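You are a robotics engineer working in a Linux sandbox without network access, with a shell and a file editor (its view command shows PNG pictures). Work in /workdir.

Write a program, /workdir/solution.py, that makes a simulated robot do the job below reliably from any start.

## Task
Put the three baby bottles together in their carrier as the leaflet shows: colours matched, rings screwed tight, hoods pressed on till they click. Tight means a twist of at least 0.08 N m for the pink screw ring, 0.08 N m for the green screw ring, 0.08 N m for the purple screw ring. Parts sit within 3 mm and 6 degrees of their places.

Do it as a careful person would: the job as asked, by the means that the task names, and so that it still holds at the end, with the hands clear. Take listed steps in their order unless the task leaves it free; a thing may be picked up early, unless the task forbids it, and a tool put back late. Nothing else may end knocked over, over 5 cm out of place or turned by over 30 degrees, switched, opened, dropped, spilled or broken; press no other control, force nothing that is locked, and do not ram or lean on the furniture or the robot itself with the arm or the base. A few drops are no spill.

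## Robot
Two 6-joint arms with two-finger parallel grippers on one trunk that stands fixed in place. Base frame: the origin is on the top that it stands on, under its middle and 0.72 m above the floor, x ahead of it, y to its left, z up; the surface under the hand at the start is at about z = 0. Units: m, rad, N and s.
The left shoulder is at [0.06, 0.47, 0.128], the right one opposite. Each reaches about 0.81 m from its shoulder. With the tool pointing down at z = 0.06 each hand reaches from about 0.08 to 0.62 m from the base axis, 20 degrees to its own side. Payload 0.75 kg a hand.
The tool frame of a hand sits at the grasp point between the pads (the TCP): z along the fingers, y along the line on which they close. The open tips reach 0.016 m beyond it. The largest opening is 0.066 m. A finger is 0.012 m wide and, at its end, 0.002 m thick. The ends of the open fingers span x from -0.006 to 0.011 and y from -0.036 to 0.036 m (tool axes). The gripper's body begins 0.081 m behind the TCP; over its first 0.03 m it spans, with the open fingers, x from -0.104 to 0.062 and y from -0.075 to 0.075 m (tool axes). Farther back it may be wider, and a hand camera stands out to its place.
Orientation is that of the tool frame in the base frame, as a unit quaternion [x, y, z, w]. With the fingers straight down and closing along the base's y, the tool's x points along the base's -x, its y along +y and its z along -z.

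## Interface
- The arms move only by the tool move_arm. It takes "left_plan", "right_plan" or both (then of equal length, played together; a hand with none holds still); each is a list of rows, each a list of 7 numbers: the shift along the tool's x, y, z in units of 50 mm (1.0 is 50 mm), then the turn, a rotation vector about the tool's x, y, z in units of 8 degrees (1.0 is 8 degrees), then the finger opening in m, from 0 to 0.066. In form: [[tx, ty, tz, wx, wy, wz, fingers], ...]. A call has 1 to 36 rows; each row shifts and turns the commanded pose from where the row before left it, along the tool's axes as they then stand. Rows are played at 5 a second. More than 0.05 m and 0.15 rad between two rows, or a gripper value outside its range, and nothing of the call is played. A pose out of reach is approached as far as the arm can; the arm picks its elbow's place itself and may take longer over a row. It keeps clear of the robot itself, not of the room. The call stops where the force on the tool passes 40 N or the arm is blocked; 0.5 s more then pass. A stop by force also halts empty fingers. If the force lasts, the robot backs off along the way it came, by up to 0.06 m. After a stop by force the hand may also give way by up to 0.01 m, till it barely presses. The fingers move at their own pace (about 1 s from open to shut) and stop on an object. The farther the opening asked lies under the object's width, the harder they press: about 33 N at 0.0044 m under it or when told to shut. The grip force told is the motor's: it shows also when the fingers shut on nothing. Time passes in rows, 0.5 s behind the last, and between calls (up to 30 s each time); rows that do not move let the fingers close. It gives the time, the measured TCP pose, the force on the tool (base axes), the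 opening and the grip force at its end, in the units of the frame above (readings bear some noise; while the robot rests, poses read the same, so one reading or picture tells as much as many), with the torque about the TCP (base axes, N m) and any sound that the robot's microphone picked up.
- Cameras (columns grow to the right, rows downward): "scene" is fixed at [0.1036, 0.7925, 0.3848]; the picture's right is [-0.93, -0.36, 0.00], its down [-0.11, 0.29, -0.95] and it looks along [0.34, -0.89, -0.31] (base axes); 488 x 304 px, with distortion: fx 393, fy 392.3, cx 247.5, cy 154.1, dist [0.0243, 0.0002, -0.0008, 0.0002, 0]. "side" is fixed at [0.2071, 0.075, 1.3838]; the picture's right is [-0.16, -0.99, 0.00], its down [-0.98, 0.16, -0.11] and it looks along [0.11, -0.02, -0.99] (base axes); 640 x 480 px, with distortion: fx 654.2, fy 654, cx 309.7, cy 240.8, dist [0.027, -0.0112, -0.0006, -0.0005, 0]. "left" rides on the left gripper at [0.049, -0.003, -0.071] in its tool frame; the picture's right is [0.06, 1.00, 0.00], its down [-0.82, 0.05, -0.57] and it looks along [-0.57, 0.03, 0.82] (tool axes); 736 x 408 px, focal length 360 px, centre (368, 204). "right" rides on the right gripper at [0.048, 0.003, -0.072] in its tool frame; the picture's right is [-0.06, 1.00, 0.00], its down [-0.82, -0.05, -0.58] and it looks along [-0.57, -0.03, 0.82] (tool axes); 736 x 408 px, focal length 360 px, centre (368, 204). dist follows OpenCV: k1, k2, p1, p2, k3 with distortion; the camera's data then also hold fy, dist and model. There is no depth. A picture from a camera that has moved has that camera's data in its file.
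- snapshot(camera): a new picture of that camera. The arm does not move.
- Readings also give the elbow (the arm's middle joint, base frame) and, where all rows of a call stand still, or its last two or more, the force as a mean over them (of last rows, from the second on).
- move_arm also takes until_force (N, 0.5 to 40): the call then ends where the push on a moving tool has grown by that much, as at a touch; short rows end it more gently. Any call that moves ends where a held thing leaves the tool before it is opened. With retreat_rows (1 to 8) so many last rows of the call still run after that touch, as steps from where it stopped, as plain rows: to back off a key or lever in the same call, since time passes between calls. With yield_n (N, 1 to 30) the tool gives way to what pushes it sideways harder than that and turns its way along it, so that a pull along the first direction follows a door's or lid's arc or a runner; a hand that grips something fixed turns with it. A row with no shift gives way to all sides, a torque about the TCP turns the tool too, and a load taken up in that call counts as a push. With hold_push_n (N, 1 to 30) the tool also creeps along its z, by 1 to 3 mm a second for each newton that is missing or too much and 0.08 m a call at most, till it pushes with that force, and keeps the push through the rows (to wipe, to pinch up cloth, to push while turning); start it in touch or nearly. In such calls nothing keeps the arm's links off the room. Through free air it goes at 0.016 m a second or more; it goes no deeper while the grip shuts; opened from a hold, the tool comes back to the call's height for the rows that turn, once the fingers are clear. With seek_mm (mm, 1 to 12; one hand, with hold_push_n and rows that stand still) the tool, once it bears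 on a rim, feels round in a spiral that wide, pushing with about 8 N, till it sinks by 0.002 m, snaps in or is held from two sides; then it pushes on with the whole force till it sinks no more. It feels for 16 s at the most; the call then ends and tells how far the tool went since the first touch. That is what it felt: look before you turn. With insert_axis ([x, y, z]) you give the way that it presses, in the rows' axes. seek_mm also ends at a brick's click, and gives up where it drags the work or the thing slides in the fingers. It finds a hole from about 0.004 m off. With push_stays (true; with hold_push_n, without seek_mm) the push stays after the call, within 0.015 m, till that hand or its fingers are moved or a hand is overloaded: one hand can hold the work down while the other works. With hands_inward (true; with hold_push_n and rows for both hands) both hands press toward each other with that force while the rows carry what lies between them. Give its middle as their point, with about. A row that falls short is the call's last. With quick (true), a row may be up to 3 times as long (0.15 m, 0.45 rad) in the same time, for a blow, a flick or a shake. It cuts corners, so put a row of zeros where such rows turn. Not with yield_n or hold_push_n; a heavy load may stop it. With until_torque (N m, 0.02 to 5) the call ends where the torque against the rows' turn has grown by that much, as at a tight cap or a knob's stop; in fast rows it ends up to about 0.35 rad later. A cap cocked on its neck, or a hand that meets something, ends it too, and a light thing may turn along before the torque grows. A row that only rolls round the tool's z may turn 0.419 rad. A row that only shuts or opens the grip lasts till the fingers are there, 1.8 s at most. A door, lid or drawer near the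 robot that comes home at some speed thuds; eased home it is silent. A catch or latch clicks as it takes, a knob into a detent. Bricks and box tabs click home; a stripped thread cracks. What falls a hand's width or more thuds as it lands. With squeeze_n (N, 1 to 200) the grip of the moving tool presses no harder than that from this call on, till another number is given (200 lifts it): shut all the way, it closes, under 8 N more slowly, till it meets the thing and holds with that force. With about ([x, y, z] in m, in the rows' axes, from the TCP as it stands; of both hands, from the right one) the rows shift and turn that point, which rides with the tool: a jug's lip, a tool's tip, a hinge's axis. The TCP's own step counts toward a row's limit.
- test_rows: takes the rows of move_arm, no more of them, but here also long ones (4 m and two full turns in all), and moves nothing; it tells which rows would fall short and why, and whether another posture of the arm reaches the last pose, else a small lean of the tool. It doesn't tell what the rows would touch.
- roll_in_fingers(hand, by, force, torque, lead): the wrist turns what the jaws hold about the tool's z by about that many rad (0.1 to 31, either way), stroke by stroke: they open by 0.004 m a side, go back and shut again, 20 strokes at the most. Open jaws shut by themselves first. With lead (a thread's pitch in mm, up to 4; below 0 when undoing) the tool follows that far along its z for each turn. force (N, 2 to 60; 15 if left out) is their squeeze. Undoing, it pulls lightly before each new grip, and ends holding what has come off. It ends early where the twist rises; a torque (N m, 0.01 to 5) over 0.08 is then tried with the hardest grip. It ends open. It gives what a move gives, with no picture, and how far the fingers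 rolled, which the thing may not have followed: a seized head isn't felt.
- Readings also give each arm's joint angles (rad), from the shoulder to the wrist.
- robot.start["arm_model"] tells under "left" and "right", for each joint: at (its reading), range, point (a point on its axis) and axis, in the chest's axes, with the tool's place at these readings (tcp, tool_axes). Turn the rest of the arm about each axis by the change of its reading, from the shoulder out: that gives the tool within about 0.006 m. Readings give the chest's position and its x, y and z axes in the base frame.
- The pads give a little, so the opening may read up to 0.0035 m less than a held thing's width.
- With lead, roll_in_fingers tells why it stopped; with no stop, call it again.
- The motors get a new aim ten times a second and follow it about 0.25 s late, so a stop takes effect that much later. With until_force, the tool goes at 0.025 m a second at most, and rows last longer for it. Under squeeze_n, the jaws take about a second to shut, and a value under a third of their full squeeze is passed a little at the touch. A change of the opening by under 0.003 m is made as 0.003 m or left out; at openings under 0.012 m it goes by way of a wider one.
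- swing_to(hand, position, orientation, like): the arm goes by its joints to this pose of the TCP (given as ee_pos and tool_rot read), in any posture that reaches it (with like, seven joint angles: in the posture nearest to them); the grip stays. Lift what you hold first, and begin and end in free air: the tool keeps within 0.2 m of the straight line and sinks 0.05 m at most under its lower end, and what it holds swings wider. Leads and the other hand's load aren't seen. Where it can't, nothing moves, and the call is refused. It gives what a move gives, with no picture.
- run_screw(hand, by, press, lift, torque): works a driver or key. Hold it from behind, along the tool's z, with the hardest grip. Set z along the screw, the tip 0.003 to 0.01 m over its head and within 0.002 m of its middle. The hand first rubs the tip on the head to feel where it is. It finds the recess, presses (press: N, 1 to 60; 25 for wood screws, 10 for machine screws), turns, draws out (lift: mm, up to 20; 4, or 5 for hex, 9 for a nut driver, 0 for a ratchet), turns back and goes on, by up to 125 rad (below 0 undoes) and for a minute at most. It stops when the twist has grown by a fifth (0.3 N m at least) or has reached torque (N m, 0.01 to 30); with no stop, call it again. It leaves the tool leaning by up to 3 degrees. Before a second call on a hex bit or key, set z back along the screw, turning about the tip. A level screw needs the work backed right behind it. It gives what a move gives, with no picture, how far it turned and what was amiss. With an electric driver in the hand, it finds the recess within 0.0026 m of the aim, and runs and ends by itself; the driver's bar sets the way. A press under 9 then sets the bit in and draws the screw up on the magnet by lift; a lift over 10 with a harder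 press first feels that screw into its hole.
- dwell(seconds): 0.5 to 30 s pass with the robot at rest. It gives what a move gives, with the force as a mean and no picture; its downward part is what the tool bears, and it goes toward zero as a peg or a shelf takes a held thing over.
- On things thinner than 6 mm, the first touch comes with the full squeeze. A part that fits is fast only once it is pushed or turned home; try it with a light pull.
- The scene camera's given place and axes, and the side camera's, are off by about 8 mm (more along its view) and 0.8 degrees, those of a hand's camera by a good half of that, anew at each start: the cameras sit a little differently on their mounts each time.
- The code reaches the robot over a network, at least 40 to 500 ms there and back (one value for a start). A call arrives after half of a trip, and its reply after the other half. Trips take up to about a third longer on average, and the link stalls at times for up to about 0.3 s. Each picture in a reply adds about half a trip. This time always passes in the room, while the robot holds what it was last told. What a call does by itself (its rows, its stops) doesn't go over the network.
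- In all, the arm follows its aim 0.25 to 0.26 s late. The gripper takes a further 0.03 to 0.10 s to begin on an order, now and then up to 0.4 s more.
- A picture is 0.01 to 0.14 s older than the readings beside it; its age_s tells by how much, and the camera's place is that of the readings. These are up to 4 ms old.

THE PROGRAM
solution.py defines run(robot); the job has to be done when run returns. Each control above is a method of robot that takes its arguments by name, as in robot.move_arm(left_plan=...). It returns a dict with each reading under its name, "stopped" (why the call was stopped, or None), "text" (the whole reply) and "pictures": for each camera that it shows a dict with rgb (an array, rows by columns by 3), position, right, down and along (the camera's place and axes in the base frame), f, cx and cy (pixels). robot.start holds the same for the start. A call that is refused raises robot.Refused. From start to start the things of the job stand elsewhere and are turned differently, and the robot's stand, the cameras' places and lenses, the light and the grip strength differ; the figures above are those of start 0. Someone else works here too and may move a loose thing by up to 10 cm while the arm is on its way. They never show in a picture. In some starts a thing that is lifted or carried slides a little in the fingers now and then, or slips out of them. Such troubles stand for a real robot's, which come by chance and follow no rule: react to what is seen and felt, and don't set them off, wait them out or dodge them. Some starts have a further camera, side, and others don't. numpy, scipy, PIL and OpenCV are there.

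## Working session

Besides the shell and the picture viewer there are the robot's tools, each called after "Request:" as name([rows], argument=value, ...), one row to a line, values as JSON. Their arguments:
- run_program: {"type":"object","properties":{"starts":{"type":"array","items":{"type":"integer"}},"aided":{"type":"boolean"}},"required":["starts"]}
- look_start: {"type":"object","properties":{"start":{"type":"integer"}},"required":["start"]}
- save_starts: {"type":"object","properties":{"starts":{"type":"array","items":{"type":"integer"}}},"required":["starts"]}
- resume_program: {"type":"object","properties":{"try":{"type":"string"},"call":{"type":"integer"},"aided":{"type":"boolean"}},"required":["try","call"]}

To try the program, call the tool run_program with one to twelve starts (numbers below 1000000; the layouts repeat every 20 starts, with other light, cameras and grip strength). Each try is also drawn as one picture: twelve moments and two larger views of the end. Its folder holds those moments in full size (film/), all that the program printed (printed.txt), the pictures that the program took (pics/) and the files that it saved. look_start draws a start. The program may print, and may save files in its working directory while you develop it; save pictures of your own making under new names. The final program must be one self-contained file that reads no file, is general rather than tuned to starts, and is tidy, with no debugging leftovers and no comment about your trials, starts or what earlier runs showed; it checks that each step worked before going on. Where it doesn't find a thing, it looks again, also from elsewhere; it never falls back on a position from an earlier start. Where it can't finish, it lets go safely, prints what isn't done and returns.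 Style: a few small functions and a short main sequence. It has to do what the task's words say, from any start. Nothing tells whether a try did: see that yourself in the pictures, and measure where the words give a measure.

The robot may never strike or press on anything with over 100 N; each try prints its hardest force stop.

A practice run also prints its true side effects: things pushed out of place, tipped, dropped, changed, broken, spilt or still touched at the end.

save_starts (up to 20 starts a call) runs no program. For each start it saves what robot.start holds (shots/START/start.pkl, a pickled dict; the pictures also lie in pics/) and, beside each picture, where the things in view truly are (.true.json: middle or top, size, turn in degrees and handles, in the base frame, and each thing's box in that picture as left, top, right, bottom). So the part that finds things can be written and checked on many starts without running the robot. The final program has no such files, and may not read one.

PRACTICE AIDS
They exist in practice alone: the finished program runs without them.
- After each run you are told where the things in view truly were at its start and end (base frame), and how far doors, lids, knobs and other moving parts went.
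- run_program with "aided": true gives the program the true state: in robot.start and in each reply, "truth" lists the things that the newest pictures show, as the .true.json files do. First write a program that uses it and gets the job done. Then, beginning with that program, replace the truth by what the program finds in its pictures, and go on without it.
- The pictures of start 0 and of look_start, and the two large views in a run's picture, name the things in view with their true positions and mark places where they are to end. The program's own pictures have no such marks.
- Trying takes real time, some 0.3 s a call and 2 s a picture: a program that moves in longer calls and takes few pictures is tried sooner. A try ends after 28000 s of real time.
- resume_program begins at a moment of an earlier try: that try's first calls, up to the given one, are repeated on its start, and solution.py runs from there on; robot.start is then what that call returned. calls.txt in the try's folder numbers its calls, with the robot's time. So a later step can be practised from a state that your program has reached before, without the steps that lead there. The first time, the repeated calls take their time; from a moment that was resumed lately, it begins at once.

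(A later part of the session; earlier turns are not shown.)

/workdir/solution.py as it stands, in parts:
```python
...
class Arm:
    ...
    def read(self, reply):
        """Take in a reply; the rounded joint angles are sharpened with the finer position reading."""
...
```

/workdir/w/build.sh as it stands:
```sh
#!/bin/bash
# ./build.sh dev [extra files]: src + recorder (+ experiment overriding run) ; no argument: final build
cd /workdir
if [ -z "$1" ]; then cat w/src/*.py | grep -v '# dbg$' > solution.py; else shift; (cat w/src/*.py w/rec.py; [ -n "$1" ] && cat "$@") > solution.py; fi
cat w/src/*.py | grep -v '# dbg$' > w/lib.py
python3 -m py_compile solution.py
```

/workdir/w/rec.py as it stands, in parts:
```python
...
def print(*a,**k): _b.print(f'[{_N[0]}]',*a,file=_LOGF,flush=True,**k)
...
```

```bash
cd /workdir; sed -n 850,1260p solution.py
```

```text
    def errors_at(state, match, on_hand):
        view, local, pixels, normals = match
        points = seen_from_camera(view, on_hand, state).apply(local)
        return ((points[:, :2] / points[:, 2:] * view.focal + view.centre - pixels) * normals).sum(1)

    matches = [(match, False) for match in on_sockets] + [(match, True) for match in on_fingers]
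    for scale in (20, 6, 2, 1, 0.5, 0.5):
        errors = np.concatenate([errors_at(state, *match) for match in matches])
        jacobian = np.column_stack([np.concatenate([errors_at(state + 1e-6 * step, *match) for match in matches]) - errors
                                    for step in np.eye(len(state))]) / 1e-6
        state = state + robust_step(errors, jacobian, scale, np.r_[state[:-3], 0, 0, 0], spread)
    arms[0].calibration, arms[1].calibration = state[:size], state[size:2 * size]
    return state[-3:], np.median(abs(errors))


# ---------------------------------------------------------------- the bench and room to move

@dataclass
class Handling:
    """How one kind of part is gripped and put in."""
    grip_height: float  # of the fingertips, over the part's foot
    squeeze: float
    seat: float  # of the part's foot, over the socket's floor
    mouth: float  # how far over its seat the part may first meet an edge
    inside: float  # how far over its seat it has passed every edge
    rest: float  # how far over its seat it rests until it is screwed or pressed home
    push: float


HANDLING = {
    "bottle": Handling(0.066, 20, 0, 0.028, 0.024, 0, 8),
    "valve": Handling(0.0175, 20, 0.0928, 0.0113, 0.0075, 0, 8),
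    "teat": Handling(0.008, 5, 0.107, 0.011, 0.007, 0, 2),
    "ring": Handling(0.0065, 30, 0.0938, 0.0166, 0.008, 0.0045, 5),
    "hood": Handling(0.012, 15, 0.11, 0.0065, 0, 0.0017, 0),
}
OWN_COLOURS = {"valve": "blue", "teat": "amber"}
VALVE_FLANGE = 0.0128
RELAY_COST = 2.5
FALLEN = 50  # degrees of tilt
FINGERTIP = np.array([0.0026, 0, 0.0157])
TILTS = (0, 6, 12, 18, 24, 30, -8, -16)
HEADINGS = np.radians(np.arange(0, 360, 15))
DETOURS = [(0, 0), (0, -0.25), (0.15, 0), (-0.15, 0), (0, -0.5), (0.3, -0.25), (-0.3, -0.25)]  # of the waist and the elbow


def hand_points(opening):
    """Sample points on the fingers, the gripper's body, its camera and the wrist, in the tool frame."""
    fingers = [(x, side * (opening / 2 + y), FINGERTIP[2] - back)
               for back in np.arange(0, 0.1, 0.011) for x in np.linspace(-0.004 - 0.33 * back, 0.009 + 0.18 * back, 3)
               for y in (0.1 * back, 0.003 + 0.44 * back) for side in (1, -1)]
    body = itertools.product(np.linspace(-0.104, 0.062, 8), np.linspace(-0.075, 0.075, 7), (-0.081, -0.125))
    camera = itertools.product((0.035, 0.07), (-0.022, 0, 0.022), (-0.058,))
    wrist = itertools.product((-0.03, 0.03), (-0.03, 0.03), (-0.165, -0.21))
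    return np.array([*fingers, *body, *camera, *wrist])


def hull_points(shape):
    angles, heights = np.linspace(0, 2 * np.pi, 10, endpoint=False), np.linspace(0, shape.height, 3)
    return np.array([(shape.radius * np.cos(a), shape.radius * np.sin(a), h) for a in angles for h in heights])


def cylinder_gap(points, radius, height):
    side, top = np.hypot(points[..., 0], points[..., 1]) - radius, abs(points[..., 2] - height / 2) - height / 2
    return np.hypot(np.maximum(side, 0), np.maximum(top, 0)) + np.minimum(np.maximum(side, top), 0)


def grip_at(height, tilt, tip=FINGERTIP):
    """The tool's pose in a part's frame with its tip on the part's axis, tilted by so many degrees."""
    R = spin(1, -np.radians(tilt)) @ FINGERS_DOWN
    return Pose(UP * height - R @ tip, R)


def grip_on(kind, tilt):
    """The grip on a part. Fingers that come from its side reach past its axis, and take a valve by its flange."""
    by_flange = kind == "valve" and abs(tilt) > max(TILTS)
    depth = 0.005 if by_flange or abs(tilt) > 55 else 0
    return grip_at(VALVE_FLANGE if by_flange else HANDLING[kind].grip_height, tilt, FINGERTIP - [0, 0, depth])


def headed(pose, heading):
    """The same place and axis, turned about that axis."""
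    return Pose(pose.p, swing(UP, pose.axis) @ spin(2, heading))


def backed(tool, distance, aside=0.0):
    return tool.shifted(tool.R @ [aside, 0, -distance])


def drawn_back(tool, thing):
    """The tool, drawn back along its fingers until they are clear of thing."""
    return backed(tool, (tool.apply(FINGERTIP) - thing.farthest(-tool.axis)) @ tool.axis + 0.014)


class Bench:
    """Both arms and all that is known about the things before them."""

    def __init__(self, robot):
        self.robot = robot
        self.arms = [Arm(robot, side) for side in ("left", "right")]
        self.carrier = None
        self.stacks = {}
        self.loose = []
        self.floor = MAT_TOP + SHAPES["bottle"].height
        self.busy = None
        self.setbacks = []  # the carries that have not worked out: (part's name, arm, tilt)

    @property
    def things(self):
        return self.loose + [thing for stack in self.stacks.values() for thing in stack]

    def others(self, thing):
        return [other for other in self.things if other is not thing]

    def clearance(self, tools, local, ignore=()):
        """For each tool pose, the gap between these points and all things, the leaflet and the robot's feet."""
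        points = np.array([tool.apply(local) for tool in tools])
        gaps = [cylinder_gap(points, 0.05, 1)]
        gaps += [cylinder_gap(points - arm.shoulder * [1, 1, 0], *size)
                 for arm in self.arms for size in ((0.11, 0.03), (0.08, 0.18))]
        if self.carrier is not None:
            leaflet = (self.carrier[0] + 0.19 - points[..., 0]) * np.cos(0.5) + points[..., 2] * np.sin(0.5)
            plate = abs((points - [*self.carrier[:2], 0]) @ spin(2, self.carrier[2])) - [0.045, 0.135, SOCKET_FLOOR]
            gaps += [leaflet, plate.max(2)]
        near = np.array([tool.p for tool in tools])
        for thing in self.things:
            if thing not in ignore and np.linalg.norm(near - thing.middle, axis=1).min() < 0.28:
                gaps.append(cylinder_gap(thing.pose.inverse().apply(points), thing.shape.radius, thing.shape.height))
        return np.min(gaps, axis=(0, 2))

    def headroom(self, arm, path):
        """For each joint pose in free air, the gaps from the hand with its load to the things and to the floor."""
        local = hand_points(arm.opening)
        if arm.held:
            local = np.vstack([local, arm.held.hold.apply(hull_points(arm.held.shape))])
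        tools = [arm.tool_at(q) for q in path]
        return np.column_stack([self.clearance(tools, local), [tool.apply(local)[:, 2].min() - self.floor for tool in tools]])

    def route(self, arm, goal):
        """Joint waypoints to goal: straight if there is room, else with the shoulder raised and by a detour as needed."""
        start, lifts = arm.joints, (0, 0.06, 0.14, 0.25, 0.4, 0.6)
        ends, end_gaps = np.array([arm.tool_at(q).p for q in (start, goal)]), self.headroom(arm, [start, goal])
        best = (-np.inf, None)
        for (waist, elbow), (first, last) in itertools.product(DETOURS, sorted(itertools.product(lifts, repeat=2), key=sum)):
            corners = [start, start + [waist, -first, elbow, 0, 0, 0], goal + [waist, -last, elbow, 0, 0, 0], goal]
            corners[1:3] = [np.maximum(q, np.minimum(JOINT_LOW, end)) for q, end in zip(corners[1:3], (start, goal))]
            path = [a + (b - a) * t for a, b in zip(corners, corners[1:])
                    for t in np.linspace(0, 1, 2 + int(abs(b - a)[:5].max() / 0.04 + abs(b - a)[5] / 0.2))]
            from_ends = np.linalg.norm(np.array([arm.tool_at(q).p for q in path])[:, None] - ends, axis=2)
            needed = np.minimum((end_gaps + 0.25 * from_ends[..., None]).min(1), 0.03)
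            spare = (self.headroom(arm, path) - needed).min()
            if spare > best[0]:
                bends = [q for q, lift in zip(corners[1:3], (first, last)) if lift or waist or elbow]
                best = (spare, [q for q in bends for _ in range(2)] + [goal])
            if spare > -0.002:
                break
        if best[0] < -0.015:
            raise Trouble(f"the {arm.side} hand has no free way to {np.round(ends[1], 3)}")
        return best[1]

    def park(self, arm):
        point = arm.shoulder + [0.2, 0, 0.16]
        arm.glide(self.route(arm, arm.solve(Pose(point, arm.attitude(point)))), 0.035)

    def travel(self, arm, goal):
        """Move one arm through free air, with the other one out of its way."""
        if goal is None:
            raise Trouble(f"the {arm.side} hand cannot get there")
        if self.busy is not arm:
            self.park(self.arms[arm is self.arms[0]])
            self.busy = arm
        arm.take_aim()
        arm.glide(self.route(arm, goal), 0.025 if arm.held else 0.035)

    def grip_cost(self, arm, thing, tool, rise):
        """How awkward it is to grip or leave thing with this tool pose and carry it rise upward; inf if impossible."""
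        tools = [tool, tool.shifted(UP * rise), drawn_back(tool, thing)]
        joints = [arm.solve(each) for each in tools]
        if any(q is None or q[2] < 0.42 or q[4] < 0.35 or abs(q[5]) > 2.7 for q in joints):
            return np.inf
        local = hand_points(WIDE_OPEN)
        gap, over_floor = self.clearance(tools, local, [thing, *self.stack_under(thing)]).min(), tool.apply(local)[:, 2].min()
        if gap < 0.004 or over_floor < 0.003:
            return np.inf
        tightness, stretch = max(0.02 - gap, 0) + max(0.01 - over_floor, 0), max(0.7 - min(q[2] for q in joints), 0)
        return 100 * tightness + 3 * stretch + 0.15 * abs(joints[0][5]) + 0.3 * abs(joints[0][3])

    def stack_under(self, thing):
        return [part for stack in self.stacks.values() for part in stack
                if np.linalg.norm((stack[0].pose.p - thing.pose.p)[:2]) < 0.02]

    def best_heading(self, arm, thing, hold, rise):
        """The cheapest turn of thing about its axis when the tool holds it like this: (cost, tool pose)."""
        tools = [headed(thing.pose, heading) @ hold for heading in HEADINGS]
        return min(((self.grip_cost(arm, thing, tool, rise), tool) for tool in tools), key=lambda option: option[0])

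    def rise_over(self, thing):
        """How far over its place thing is carried, to pass over what it is put onto."""
        tops = [part.point(part.shape.height)[2] for part in self.stack_under(thing) if part is not thing]
        return max([thing.pose.p[2] + 0.015, *tops]) + 0.012 - thing.pose.p[2]

    def best_carry(self, thing, place, arms, tilts=TILTS):
        """The cheapest way for one arm to take thing to place: (cost, arm, tilt)."""
        goal, options = replace(thing, pose=place), [(np.inf, None, 0)]
        for arm, tilt in itertools.product(arms, tilts):
            cost = ((abs(tilt) - tilts[0]) / 18) ** 2 + self.setbacks.count((thing.name, arm, tilt))
            for end in (goal, thing):
                if cost < min(option[0] for option in options):
                    cost += self.best_heading(arm, end, grip_on(thing.kind, tilt), self.rise_over(end))[0]
            options.append((cost, arm, tilt))
        return min(options, key=lambda option: option[0])

    def free_places(self, thing, tilt=0):
        """Poses for thing with this tilt on the mat before the carrier, roomiest first."""
        spots = [np.array([self.carrier[0] - ahead, y, MAT_TOP])
                 for ahead in (0.09, 0.115, 0.14) for y in np.arange(-0.12, 0.121, 0.02)]
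        room = [min(np.linalg.norm((spot - other.middle)[:2]) - other.shape.radius for other in self.others(thing))
                for spot in spots]
        order = np.argsort([abs(spot[1]) * 0.3 - min(gap, 0.09) for spot, gap in zip(spots, room)])
        roomy = [spots[k] for k in order if room[k] > thing.shape.radius + 0.012][:6]
        headings = (90, 270, 135, 225) if tilt else (0,)
        return [thing.shape.resting(spot, tilt, heading) for spot in roomy for heading in headings]

    def righting_carry(self, thing):
        """A carry to the mat that turns a fallen thing toward upright, or else only lays it where that can be done."""
        for left in [left for left in (0, 20, 40) if thing.tilt - left < 100][:2] + [88, thing.tilt]:
            tilts = [sign * (round(thing.tilt + left) / 2 + extra) for extra in (0, 7, -7) for sign in (1, -1)]
            for place in self.free_places(thing, left):
                cost, arm, tilt = self.best_carry(thing, place, self.arms, tilts)
                if cost < np.inf:
                    return arm, tilt, place
        raise Trouble(f"no hand can stand the {thing.name} up")

    def next_carry(self, thing, place):
        """Arm, tilt and place of the next carry: straight to place, or to where the other arm can take over."""
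        if thing.tilt > FALLEN:
            return self.righting_carry(thing)
        cost, arm, tilt = self.best_carry(thing, place, self.arms)
        best = (cost, arm, tilt, place)
        if cost > RELAY_COST:
            home, taker = thing.pose, min(self.arms, key=lambda arm: np.linalg.norm(arm.shoulder - place.p))
            for relay in self.free_places(thing):
                cost, arm, tilt = self.best_carry(thing, relay, self.arms)
                thing.pose = relay
                cost += RELAY_COST + self.best_carry(thing, place, [taker])[0]
                thing.pose = home
                best = min(best, (cost, arm, tilt, relay), key=lambda option: option[0])
        if best[0] == np.inf:
            raise Trouble(f"no hand can take the {thing.name} to its place")
        return best[1:]

    def seat(self, kind, colour):
        return upright(self.stacks[colour][0].pose.p + UP * HANDLING[kind].seat)

    def has_clicked(self, colour):
        """Whether a click was heard while a hand was on top of this socket's hood."""
        top = self.seat("hood", colour).p + UP * (SHAPES["hood"].height + FINGERTIP[2])
        return any(np.linalg.norm(click - top) < 0.025 for arm in self.arms for click in arm.clicks)

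    def next_on(self, colour):
        """The part that this socket takes next, as it rests there before it is made fast; None if all are in."""
        for kind, handling in HANDLING.items():
            if colour in self.lacking(kind):
                return Thing(kind, OWN_COLOURS.get(kind, colour), self.seat(kind, colour).shifted(UP * handling.rest))
        return None

    def lacking(self, kind):
        """The colours of the sockets that have no part of this kind yet."""
        return [colour for colour in COLOURS if all(part.kind != kind for part in self.stacks.get(colour, []))]

    def next_part(self, kind):
        """The loose part to fit next and its socket's colour, from the easiest pairing of parts and sockets."""
        colours, parts = self.lacking(kind), [thing for thing in self.loose if thing.kind == kind]
        costs = {(part, colour): min(self.best_carry(part, self.seat(kind, colour), self.arms)[0], 2 * RELAY_COST)
                 for part in parts for colour in colours if part.colour == colour or part.colour not in COLOURS}
        if not costs:
            raise Trouble(f"no {kind} for the {colours[0]} socket is to be seen")
        for (part, colour) in costs:
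            costs[part, colour] -= 3 * RELAY_COST * (self.stacks[colour][0] in self.stack_under(part))
        pairings = [[pair for pair in zip(parts, order) if pair in costs] for order in itertools.permutations(colours)]
        return min(min(pairings, key=lambda pairs: (-len(pairs), sum(map(costs.get, pairs)))), key=costs.get)

# ---------------------------------------------------------------- finding things

SURVEY_SPOTS = [(0.08, 0.25), (-0.03, 0.3), (-0.19, 0.27), (-0.19, 0.05)]  # ahead of the carrier and toward the arm


def look_from(bench, arm, point, *viewing):
    """A list with the picture of point from that viewpoint; empty if the arm cannot get there."""
    q = viewpoint(arm, point, *viewing)
    if q is None or bench.headroom(arm, [q]).min() < 0.005:
        return []
    bench.travel(arm, q)
    return [arm.look()]


def learn_arms(bench):
    """Find the carrier, and calibrate both arms on it. Returns the pictures taken."""
    for arm, aside in itertools.product(bench.arms, (0, 0.12, -0.12)):
        views = look_from(bench, arm, np.array([0.38, aside, 0.03]), 0.42, 20, 0, 0, 20)
        score, place = find_carrier(views[0]) if views else (0, None)
        if score > 0.4:
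            break
    else:
        raise Trouble("the carrier is not to be seen")
    bench.carrier = place
    around = []
    for arm in bench.arms:
        side = np.sign(arm.shoulder[1])
        for distance, tilt, roll, lean in CALIBRATION_LOOKS:
            views += look_from(bench, arm, np.r_[place[:2], 0.04], distance, tilt, roll * side, lean * side)
        around += look_around(bench, arm)
    on_fingers = [finger_edges([view for view in views + around if view.arm is arm]) for arm in bench.arms]
    for _ in range(2):
        on_sockets = [match for match in (socket_edges(view, place) for view in views) if match]
        place, residual = calibrate(bench.arms, place, on_sockets, on_fingers)
        for view in views + around:
            view.relocate()
    if residual > 1 or min(sum(match[0].arm is arm for match in on_sockets) for arm in bench.arms) < 4:
        raise Trouble("the pictures of the carrier do not agree")
    bench.carrier = place
    bench.stacks = {socket.colour: [socket] for socket in carrier_sockets(place)}
    return views + around


def look_around(bench, arm, roll=0):
    side = np.sign(arm.shoulder[1])
    return [view for ahead, aside in SURVEY_SPOTS
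            for view in look_from(bench, arm, np.r_[bench.carrier[:2] + [ahead, side * aside], 0.02], 0.38, -12, roll, 0, 24)]


def on_stacks(bench, views):
    """Candidates for parts that lie on a stack without having been made fast: (agreement, thing)."""
    found = []
    for thing in filter(None, map(bench.next_on, COLOURS)):
        best = facing(views, thing)
        if best:
            fit(best, [thing], bench.things, (0.004, 0.004, 0.006, 0.15, 0.15, 0.01), 16, 8)
            found.append((agreement(best, thing, bench.things, 1.6), thing))
    return found


def take_stock(bench, views):
    """List the loose parts anew from these pictures."""
    bench.loose = []
    wanted = [(kind, OWN_COLOURS.get(kind, colour)) for kind in HANDLING for colour in bench.lacking(kind)]
    candidates = on_stacks(bench, views)
    for fallen, least in ((False, 0.75), (True, 0.63)):
        for part in sorted(set(wanted)):
            candidates += search(views, *part, wanted.count(part), bench.things, fallen)
        for score, thing in sorted(candidates, key=lambda candidate: -candidate[0]):
            apart = all(np.linalg.norm((thing.middle - other.middle)[:2]) > 0.03 for other in bench.loose)
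            if score > least and apart and (thing.kind, thing.colour) in wanted:
                wanted.remove((thing.kind, thing.colour))
                bench.loose.append(thing)
    bench.floor = MAT_TOP


def recheck_stack(bench, views, stack):
    """Count as loose again the teat and valve that no longer show on this stack, but do on the table."""
    while (top := stack[-1]).kind in OWN_COLOURS and agreement(facing(views, top), top, stack[:-1], 3) < 0.08:
        strays = [thing for score, thing in search(views, top.kind, top.colour, 1, bench.things, True) if score > 0.63]
        if not strays:
            break
        stack.pop()
        bench.loose.append(strays[0])


def look_again(bench, roll):
    """Survey the table and the stacks anew, keeping high enough to pass over whatever has moved."""
    views, bench.floor = [], MAT_TOP + SHAPES["bottle"].height
    for arm in sorted(bench.arms, key=lambda arm: arm is not bench.busy):
        views += look_around(bench, arm, roll) + look_from(bench, arm, np.r_[bench.carrier[:2], 0.02], 0.38, 0, roll, 0, 24)
        views += look_from(bench, arm, np.r_[bench.carrier[:2], 0.12], 0.24, 20, roll, -np.sign(arm.shoulder[1]) * 15)
    take_stock(bench, views)
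    for stack in bench.stacks.values():
        recheck_stack(bench, views, stack)


def look_closely(bench, arm, tool):
    """A picture from this tool pose, as a list; empty if the hand does not fit there."""
    q = arm.solve(tool)
    if q is None or bench.headroom(arm, [q]).min() < 0.004:
        return []
    bench.travel(arm, q)
    return [arm.look()]


def side_look(bench, arm, thing):
    """A slanting picture of thing from close by, as a list; empty if the hand finds no room for it."""
    for distance, tilt, roll in itertools.product((0.17, 0.21, 0.26), (16, 4), (0, 60, -60)):
        views = look_from(bench, arm, thing.middle, distance, tilt, roll, 0, 24)
        if views:
            return views
    return []


def locate(bench, thing, views):
    """Refit thing to the pictures, searching more widely, and at last any way up, if it does not agree well at first."""
    before, others, best = thing.pose, bench.others(thing), (0, thing.pose)
    start = upright(before.p) if thing.tilt < 7 else before
    for shift, tilt, restarts in ((0.006, 0.15, 8), (0.012, 0.4, 30)):
        if best[0] < 0.75:
            thing.pose = start
            fit(views, [thing], others, (shift, shift, shift * 0.7, tilt, tilt, 0.01), 16, restarts)
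            best = max(best, (agreement(views, thing, others, 2), thing.pose), key=lambda result: result[0])
    thing.pose = best[1]
    if best[0] < 0.75 and not bench.stack_under(thing):
        best = max(best, (fit_any_way_up(views, thing, others) - 0.1, thing.pose), key=lambda result: result[0])
    thing.pose = best[1]
```

```bash
cd /workdir; sed -n 1260,1640p solution.py
```

```text
    thing.pose = best[1]
    if best[0] < 0.6:
        thing.pose = before
        raise Trouble(f"the {thing.name} is not where it was")


def look_back_at(bench, arm, thing):
    """Draw the open fingers back from thing, and see where it is."""
    arm.glide(arm.line(drawn_back(arm.tool, thing)), 0.015)
    locate(bench, thing, [arm.look()] + side_look(bench, arm, thing))


# ---------------------------------------------------------------- picking and placing

SHUT = 0.005


def measure_hold(bench, arm):
    """Take a picture of how the held thing sits in the fingers; whether it shows there."""
    thing, view = arm.held, arm.look()
    if thing.kind == "teat":
        thing.squash = np.clip((arm.opening + 0.0007) / (2 * thing.shape.radius_at(HANDLING["teat"].grip_height)), 0.6, 1)
    thing.pose = view.tool @ thing.hold
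    fit([view], [thing], bench.things, (0.003, 0.001, 0.004, 0.04, 0.12, 0.01), 20, 24, view.tool @ upright(FINGERTIP))
    score = agreement([view], thing, bench.things, 2.5)
    hold = view.tool.inverse() @ thing.pose
    if score >= 0.5:
        thing.hold = hold
    return score >= 0.5


def reach_in(arm, tool, opening):
    """Move the fingers, this far open, straight to tool, and exactly so at their tip."""
    arm.grip = opening
    arm.glide(arm.line(backed(tool, 0.005)), 0.015)
    arm.glide(arm.line(tool), 0.01)
    arm.trim(FINGERTIP, tool.apply(FINGERTIP))


def pick(bench, arm, thing, tilt, views):
    """Take one more look at thing from right before the fingers, grip it and lift it clear."""
    grip, rise = grip_on(thing.kind, tilt), bench.rise_over(thing)
    tool = bench.best_heading(arm, thing, grip, rise)[1]
    bench.travel(arm, arm.solve(drawn_back(tool, thing)))
    locate(bench, thing, views + [arm.look()])
    part = tool @ grip.inverse()
    thing.pose = Pose(thing.pose.p, swing(part.axis, thing.pose.axis) @ part.R)
    width = 2 * thing.shape.radius_at(HANDLING[thing.kind].grip_height)
    widest = 2 * thing.shape.radius if thing.tilt > FALLEN else width
    reach_in(arm, thing.pose @ grip, min(widest + 0.018, WIDE_OPEN))
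    thing.hold = arm.tool.inverse() @ thing.pose
    thing.hold.p[1] = 0
    arm.set_grip(0, HANDLING[thing.kind].squeeze)
    if not 0.65 * width < arm.opening < widest + 0.003:
        raise Trouble(f"the {thing.name} is not between the fingers")
    arm.held = thing
    bench.loose.remove(thing)
    arm.glide(arm.line(arm.tool.shifted(UP * rise)), 0.015)
    if not measure_hold(bench, arm):
        raise Trouble(f"the {thing.name} does not sit in the {arm.side} hand")


def carried_to(arm, tool, place):
    """The pose nearest to tool in which the held thing has its foot and axis as place has."""
    part = tool @ arm.held.hold
    return Pose(place.p, swing(part.axis, place.axis) @ part.R) @ arm.held.hold.inverse()


def sight_stack(bench, arm, view, stack):
    """Where the next part has to go, as one picture of a socket's contents shows it: (x, y)."""
    top, arm.held.pose = stack[-1], view.tool @ arm.held.hold
    for part in stack[1:][-2:]:
        fit([view], [part], [arm.held, *bench.others(part)], (0.003, 0.003, 0.0005, 0.01, 0.01, 0.01), 8)
    witnesses = [top] if top.kind != "socket" else [each[0] for each in bench.stacks.values()]
    score = max(agreement([view], part, [arm.held, *bench.others(part)], 2) for part in witnesses)
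    if score < 0.4:
        raise Trouble(f"the {top.name} is not where it was")
    return ((top.pose.p + stack[-2].pose.p) / 2 if top.kind == "teat" else top.point(top.shape.height))[:2]


def bring_over(bench, arm, place, stack=()):
    """Carry the held thing over place, by way of a look at the stack there. Returns the tool pose that sets it down."""
    thing = arm.held
    thing.pose = place
    rise = bench.rise_over(thing)
    cost, tool = bench.best_heading(arm, thing, thing.hold.inverse(), rise)
    if cost == np.inf:
        raise Trouble(f"the {arm.side} hand cannot set the {thing.name} down there")
    above = tool.shifted(UP * rise)
    beside = [above.shifted(above.R[:, 1] * side) for side in (0.05, -0.05)]
    beside.sort(key=lambda pose: np.linalg.norm(pose.p - arm.tool.p))
    for pose in [*beside, *(pose.shifted(UP * 0.03) for pose in beside), backed(above, 0, 0.06)] if stack else []:
        views = look_closely(bench, arm, pose)
        if views:
            place = upright(np.r_[sight_stack(bench, arm, views[0], stack), place.p[2]])
            break
    bench.travel(arm, arm.solve(above))
    if not measure_hold(bench, arm) and stack:
        raise Trouble(f"the {thing.name} does not sit in the {arm.side} hand")
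    return carried_to(arm, tool, place)


def foot_gap(arm, tool):
    """Where the held thing's foot is, from where tool sets it down."""
    return arm.tool.apply(arm.held.hold.p) - tool.apply(arm.held.hold.p)


def lower_to(arm, tool, height, upward=0.0015):
    """Bring the held thing's foot this high, and exactly over where tool sets it down."""
    arm.glide(arm.line(tool.shifted(UP * (height + 0.005))), 0.012)
    arm.glide(arm.line(tool.shifted(UP * (height + 0.001))), 0.012)
    arm.trim(arm.held.hold.p, tool.apply(arm.held.hold.p) + UP * height, 0.0005, upward)


def feel_in(arm, tool, inside):
    """Sink the held thing in light steps; where it meets an edge, lift it a little and try beside it. Whether it got inside.

    The shoulder does the sinking: it is level with the bottles' necks, so it moves the hand straight down there.
    """
    foot, edges = arm.held.hold.p, 0
    target = tool.apply(foot)
    while (height := foot_gap(arm, tool)[2]) > inside and edges < 4:
        arm.nudge(foot, target + UP * (height - 0.007), SHOULDER_AND_WRIST, 3)
        if foot_gap(arm, tool)[2] > max(height - 0.002, inside):
            edges += 1
            target = tool.apply(foot) + spin(2, 2.1 * edges)[0] * 0.0007
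            arm.nudge(foot, target + UP * (height + 0.004), SHOULDER_AND_WRIST, 3)
            arm.trim(foot, target + UP * (height + 0.003), 0.0005, 0.002)
    return height <= inside


def push_home(arm, tool, rest, force):
    """Lower the held thing to where it rests and push, the harder the longer it stays high; whether it got there."""
    if foot_gap(arm, tool)[2] > rest + 0.004:
        arm.follow(arm.line(tool.shifted(UP * rest), 0.004), 0.005)
    for extra in (0, 0, 0.5, 1, 2):
        arm.bear(force * (1 + extra))
        if foot_gap(arm, tool)[2] < rest + 0.0015:
            break
    arm.bear(0)
    return foot_gap(arm, tool)[2] < rest + 0.003


def let_go(bench, arm):
    """Open the fingers, and count the thing as loose where it was."""
    thing = arm.held
    thing.pose = arm.tool @ thing.hold
    arm.held, thing.hold, thing.squash = None, None, 1
    bench.loose.append(thing)
    arm.set_grip(WIDE_OPEN)


def set_down(bench, arm, place):
    thing, tool = arm.held, bring_over(bench, arm, place)
    lower_to(arm, tool, 0.002)
    arm.nudge(thing.hold.p, place.p - UP * 0.0005)
    let_go(bench, arm)
    look_back_at(bench, arm, thing)


def insert(bench, arm, colour):
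    """Put the held part onto the stack in this socket. A hood is let fall the last bit, which centres it."""
    thing, handling = arm.held, HANDLING[arm.held.kind]
    for _ in range(4):
        tool = bring_over(bench, arm, bench.seat(thing.kind, colour), bench.stacks[colour])
        above = arm.tool
        if thing.kind == "hood":
            lower_to(arm, tool, handling.mouth + 0.0015, 0.0007)
            break
        lower_to(arm, tool, handling.mouth + 0.0035)
        if feel_in(arm, tool, handling.inside) and push_home(arm, tool, handling.rest, handling.push):
            if not measure_hold(bench, arm) or thing.pose.p[2] < bench.next_on(colour).pose.p[2] + 0.004:
                break
        arm.glide(arm.line(above), 0.01)
    else:
        raise Trouble(f"the {thing.name} does not go in")
    let_go(bench, arm)
    thing.pose = bench.next_on(colour).pose
    look_back_at(bench, arm, thing)


def is_seated(bench, thing, colour, over, tilt=5):
    """Whether thing is on its seat, no more than over too high and tilted by no more than so many degrees."""
    gap = thing.pose.p - bench.seat(thing.kind, colour).p
    return np.hypot(*gap[:2]) < 0.005 and gap[2] < over and angle_between(thing.pose.axis, UP) < np.radians(tilt)


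# ---------------------------------------------------------------- screwing and pressing

ROLL_TIP = FINGERTIP * [0, 1, 1]
TIGHT = 0.125  # N m


def best_stroke(bench, ring, teat):
    """The arm, grip and run of headings that turn the ring farthest with the least tilt of the hand."""
    options = []
    for arm, tilt in itertools.product(bench.arms, (0, 6, 9, 12, 15, 18)):
        grip = grip_at(0.012, tilt, ROLL_TIP)
        ahead = np.arctan2(*(ring.pose.p - arm.shoulder)[1::-1])
        for half in range(135 if tilt == 0 else 60, 29, -15):
            headings = ahead + np.radians(np.arange(half, -half - 1, -15))
            tools = [headed(ring.pose, heading) @ grip for heading in headings]
            if all(bench.grip_cost(arm, ring, tool, 0) < np.inf and arm.solve(drawn_back(tool, teat)) is not None
                   for tool in tools):
                options.append((half - 5 * tilt, arm, grip, headings))
                break
    if not options:
        raise Trouble(f"no hand can turn the {ring.name}")
    return max(options, key=lambda option: option[0])[1:]


def sweep(arm, place, grip, headings, pace=0.035):
    """Turn the hand about the upright axis at place, through these headings."""
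    path = [arm.solve(headed(place, heading) @ grip) for heading in headings]
    if any(q is None for q in path):
        raise Trouble(f"the {arm.side} hand has no room to turn")
    arm.follow(path, pace, arm.force)


def is_tight(twists):
    return len(twists) >= 3 and np.mean(twists[-3:]) > TIGHT and min(twists[-3:]) > 0.08


def stroke(arm, place, grip, headings, force, friction):
    """Grip the ring, turn it while bearing down so that the bottle holds still, and let go.

    Returns the twists felt, and whether the fingers slid down the ring.
    """
    tip, twists = (place @ grip).apply(ROLL_TIP), []
    arm.trim(ROLL_TIP, tip, 0.0012, 0.002)
    arm.set_grip(0)
    if arm.opening < 0.04:
        raise Trouble("the ring is not between the fingers")
    arm.bear(force)
    for part in np.array_split(headings[1:], max(len(headings) // 3, 4)):
        sweep(arm, place.shifted(UP * (arm.tool.apply(ROLL_TIP) - tip)[2]), grip, part, 0.025)
        twists.append(arm.twist - friction)
        slid = arm.tool.apply(ROLL_TIP)[2] < tip[2] - 0.009
        if slid or is_tight(twists):
            break
    arm.bear(0)
    arm.set_grip(WIDE_OPEN)
    return twists, slid


def screw_on(bench, ring, colour):
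    """Screw the ring down until the twist, less the wrist's own friction, is well over what counts as tight.

    The push grows while the ring stays loose, and eases where the fingers slide under it.
    """
    ring.pose, teat = upright(np.r_[ring.pose.p[:2], bench.seat("ring", colour).p[2]]), bench.stacks[colour][-1]
    arm, grip, headings = best_stroke(bench, ring, teat)
    tool = headed(ring.pose, headings[-1]) @ grip
    bench.travel(arm, arm.solve(drawn_back(tool, teat)))
    arm.glide(arm.line(tool), 0.012)
    frictions, twists, turned, slides = [], [], 0, 0
    while turned < 22 and not is_tight(twists):
        arm.take_aim()
        sweep(arm, ring.pose, grip, headings[::-1])
        frictions.append(-arm.twist)
        force = max((14 if turned < 1 else 20 if turned < 14 else 26) - 4 * slides, 12)
        felt, slid = stroke(arm, ring.pose, grip, headings, force, np.mean(frictions))
        twists, turned, slides = twists + felt, turned + headings[0] - headings[-1], slides + slid
    look_back_at(bench, arm, ring)
    if not (is_seated(bench, ring, colour, 0.0025) and is_tight(twists)):
        raise Trouble(f"the {ring.name} does not get tight")


def press_on(bench, hood, colour):
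    """Press on the hood's top with the shut fingers, harder and harder, until it clicks."""
    options = [(*bench.best_heading(arm, hood, grip_at(hood.shape.height, tilt), 0), arm, tilt)
               for arm in bench.arms for tilt in TILTS[:5]]
    cost, tool, arm, _ = min(options, key=lambda option: option[0] + (option[3] / 12) ** 2)
    if cost == np.inf:
        raise Trouble(f"no hand can press the {hood.name}")
    top = tool.apply(FINGERTIP)
    bench.travel(arm, arm.solve(backed(tool, 0.014)))
    arm.set_grip(0, 15)
    arm.glide(arm.line(backed(tool, 0.005)), 0.01)
    arm.trim(FINGERTIP, top + UP * 0.003, 0.001, 0.002)
    arm.nudge(FINGERTIP, top, SHOULDER_AND_WRIST)
    for force in range(8, 33, 4):
        arm.play([arm.aim] * 3, force)
        if bench.has_clicked(colour) or arm.reply[f"{arm.side}_contact_force"][2] > 31:
            break
    arm.play([arm.aim] * 3, 0)
    arm.glide(arm.line(backed(tool, 0.014)), 0.015)
    arm.set_grip(WIDE_OPEN)
    look_back_at(bench, arm, hood)
    if not (bench.has_clicked(colour) and is_seated(bench, hood, colour, 0.003, 8)):
        raise Trouble(f"the {hood.name} did not click")


# ---------------------------------------------------------------- the job

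def is_ready(bench, thing, colour):
    """Whether thing rests in its place. A ring that is this low has caught the thread, and must not be lifted again."""
    if thing.kind == "ring" or bench.has_clicked(colour):
        return is_seated(bench, thing, colour, 0.0085, 10)
    return is_seated(bench, thing, colour, 0.0034)


def fit_part(bench, thing, colour):
    """Bring one part to its socket, by way of the mat if need be, and make it fast."""
    place, views = bench.seat(thing.kind, colour), []
    for _ in range(12):
        if is_ready(bench, thing, colour):
            break
        arm, tilt, goal = bench.next_carry(thing, place)
        if not views or views[0].arm is not arm:
            views = side_look(bench, arm, thing)
            locate(bench, thing, views)
            continue
        bench.setbacks.append((thing.name, arm, tilt))
        pick(bench, arm, thing, tilt, views)
        if goal is place:
            insert(bench, arm, colour)
        else:
            set_down(bench, arm, goal)
        bench.setbacks.pop()
        views = []
    else:
        raise Trouble(f"the {thing.name} does not sit right")
    if thing.kind == "ring":
        screw_on(bench, thing, colour)
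    if thing.kind == "hood" and not bench.has_clicked(colour):
        press_on(bench, thing, colour)
    bench.loose.remove(thing)
    bench.stacks[colour].append(thing)


def free_hand(bench, arm):
    """Set down on the mat what the hand still holds, or else open it and draw it back."""
    arm.wait(1)
    arm.take_aim()
    if arm.held and arm.opening > SHUT:
        arm.withdraw(UP * 0.02)
        for place in (place for tilt in (0, 20, 88, 180) for place in bench.free_places(arm.held, tilt)):
            if bench.best_heading(arm, replace(arm.held, pose=place), arm.held.hold.inverse(), 0.027)[0] < np.inf:
                return set_down(bench, arm, place)
    arm.held = None
    arm.set_grip(WIDE_OPEN)
    arm.withdraw(-arm.tool.axis * 0.05)


def assemble(bench):
    """Fit the parts in the leaflet's order. After a step that did not work, free the hand and look at everything anew."""
    lost = False
    for attempt in range(16):
        try:
            if lost:
                free_hand(bench, bench.busy)
                look_again(bench, (0, 30, -30)[attempt % 3])
            for kind in HANDLING:
                while bench.lacking(kind):
                    fit_part(bench, *bench.next_part(kind))
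            return
        except (Trouble, bench.robot.Refused) as trouble:
            print(f"Trying again, as {trouble}.")
            lost = True


def stand_clear(bench):
    for arm in sorted(bench.arms, key=lambda arm: arm is not bench.busy):
        for step in (free_hand, Bench.park):
            try:
                step(bench, arm)
            except (Trouble, bench.robot.Refused) as trouble:
                print(f"While standing clear, {trouble}.")


def run(robot):
    bench = Bench(robot)
    try:
        take_stock(bench, learn_arms(bench))
        assemble(bench)
    except (Trouble, robot.Refused) as trouble:
        print(f"Giving up, as {trouble}.")
    stand_clear(bench)
    missing = [f"{kind} of the {colour} bottle" for kind in HANDLING for colour in bench.lacking(kind)]
    print("Not done: " + ", ".join(missing) if missing else "All three bottles are together.")
```

```bash
cd /workdir; python3 - <<'E'
import glob
fs = sorted(glob.glob('w/src/*.py'))
for i, f in enumerate(fs):
    s = open(f).read().strip('\n') + '\n'
    if i:
        s = '\n\n' + s
    open(f, 'w').write(s)
E
w/build.sh; python3 - <<'E'
import re
s = open('/workdir/solution.py').read()
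print(len(s.splitlines()), max(map(len, s.splitlines())))
for m in re.finditer(r'(\n+)# -----', s): print(len(m.group(1)), end=' ')
print('\n4+ newlines:', len(re.findall(r'\n{4,}', s)))
E
python3 -m pyflakes solution.py 2>&1 | head; cp solution.py w/final_a.py; md5sum solution.py
```

```text
1643 128
3 3 3 3 3 3 3 3 3 
4+ newlines: 0
python3.13: No module named pyflakes
af81fb3f53e44e13aed55b4358b77471  solution.py
```

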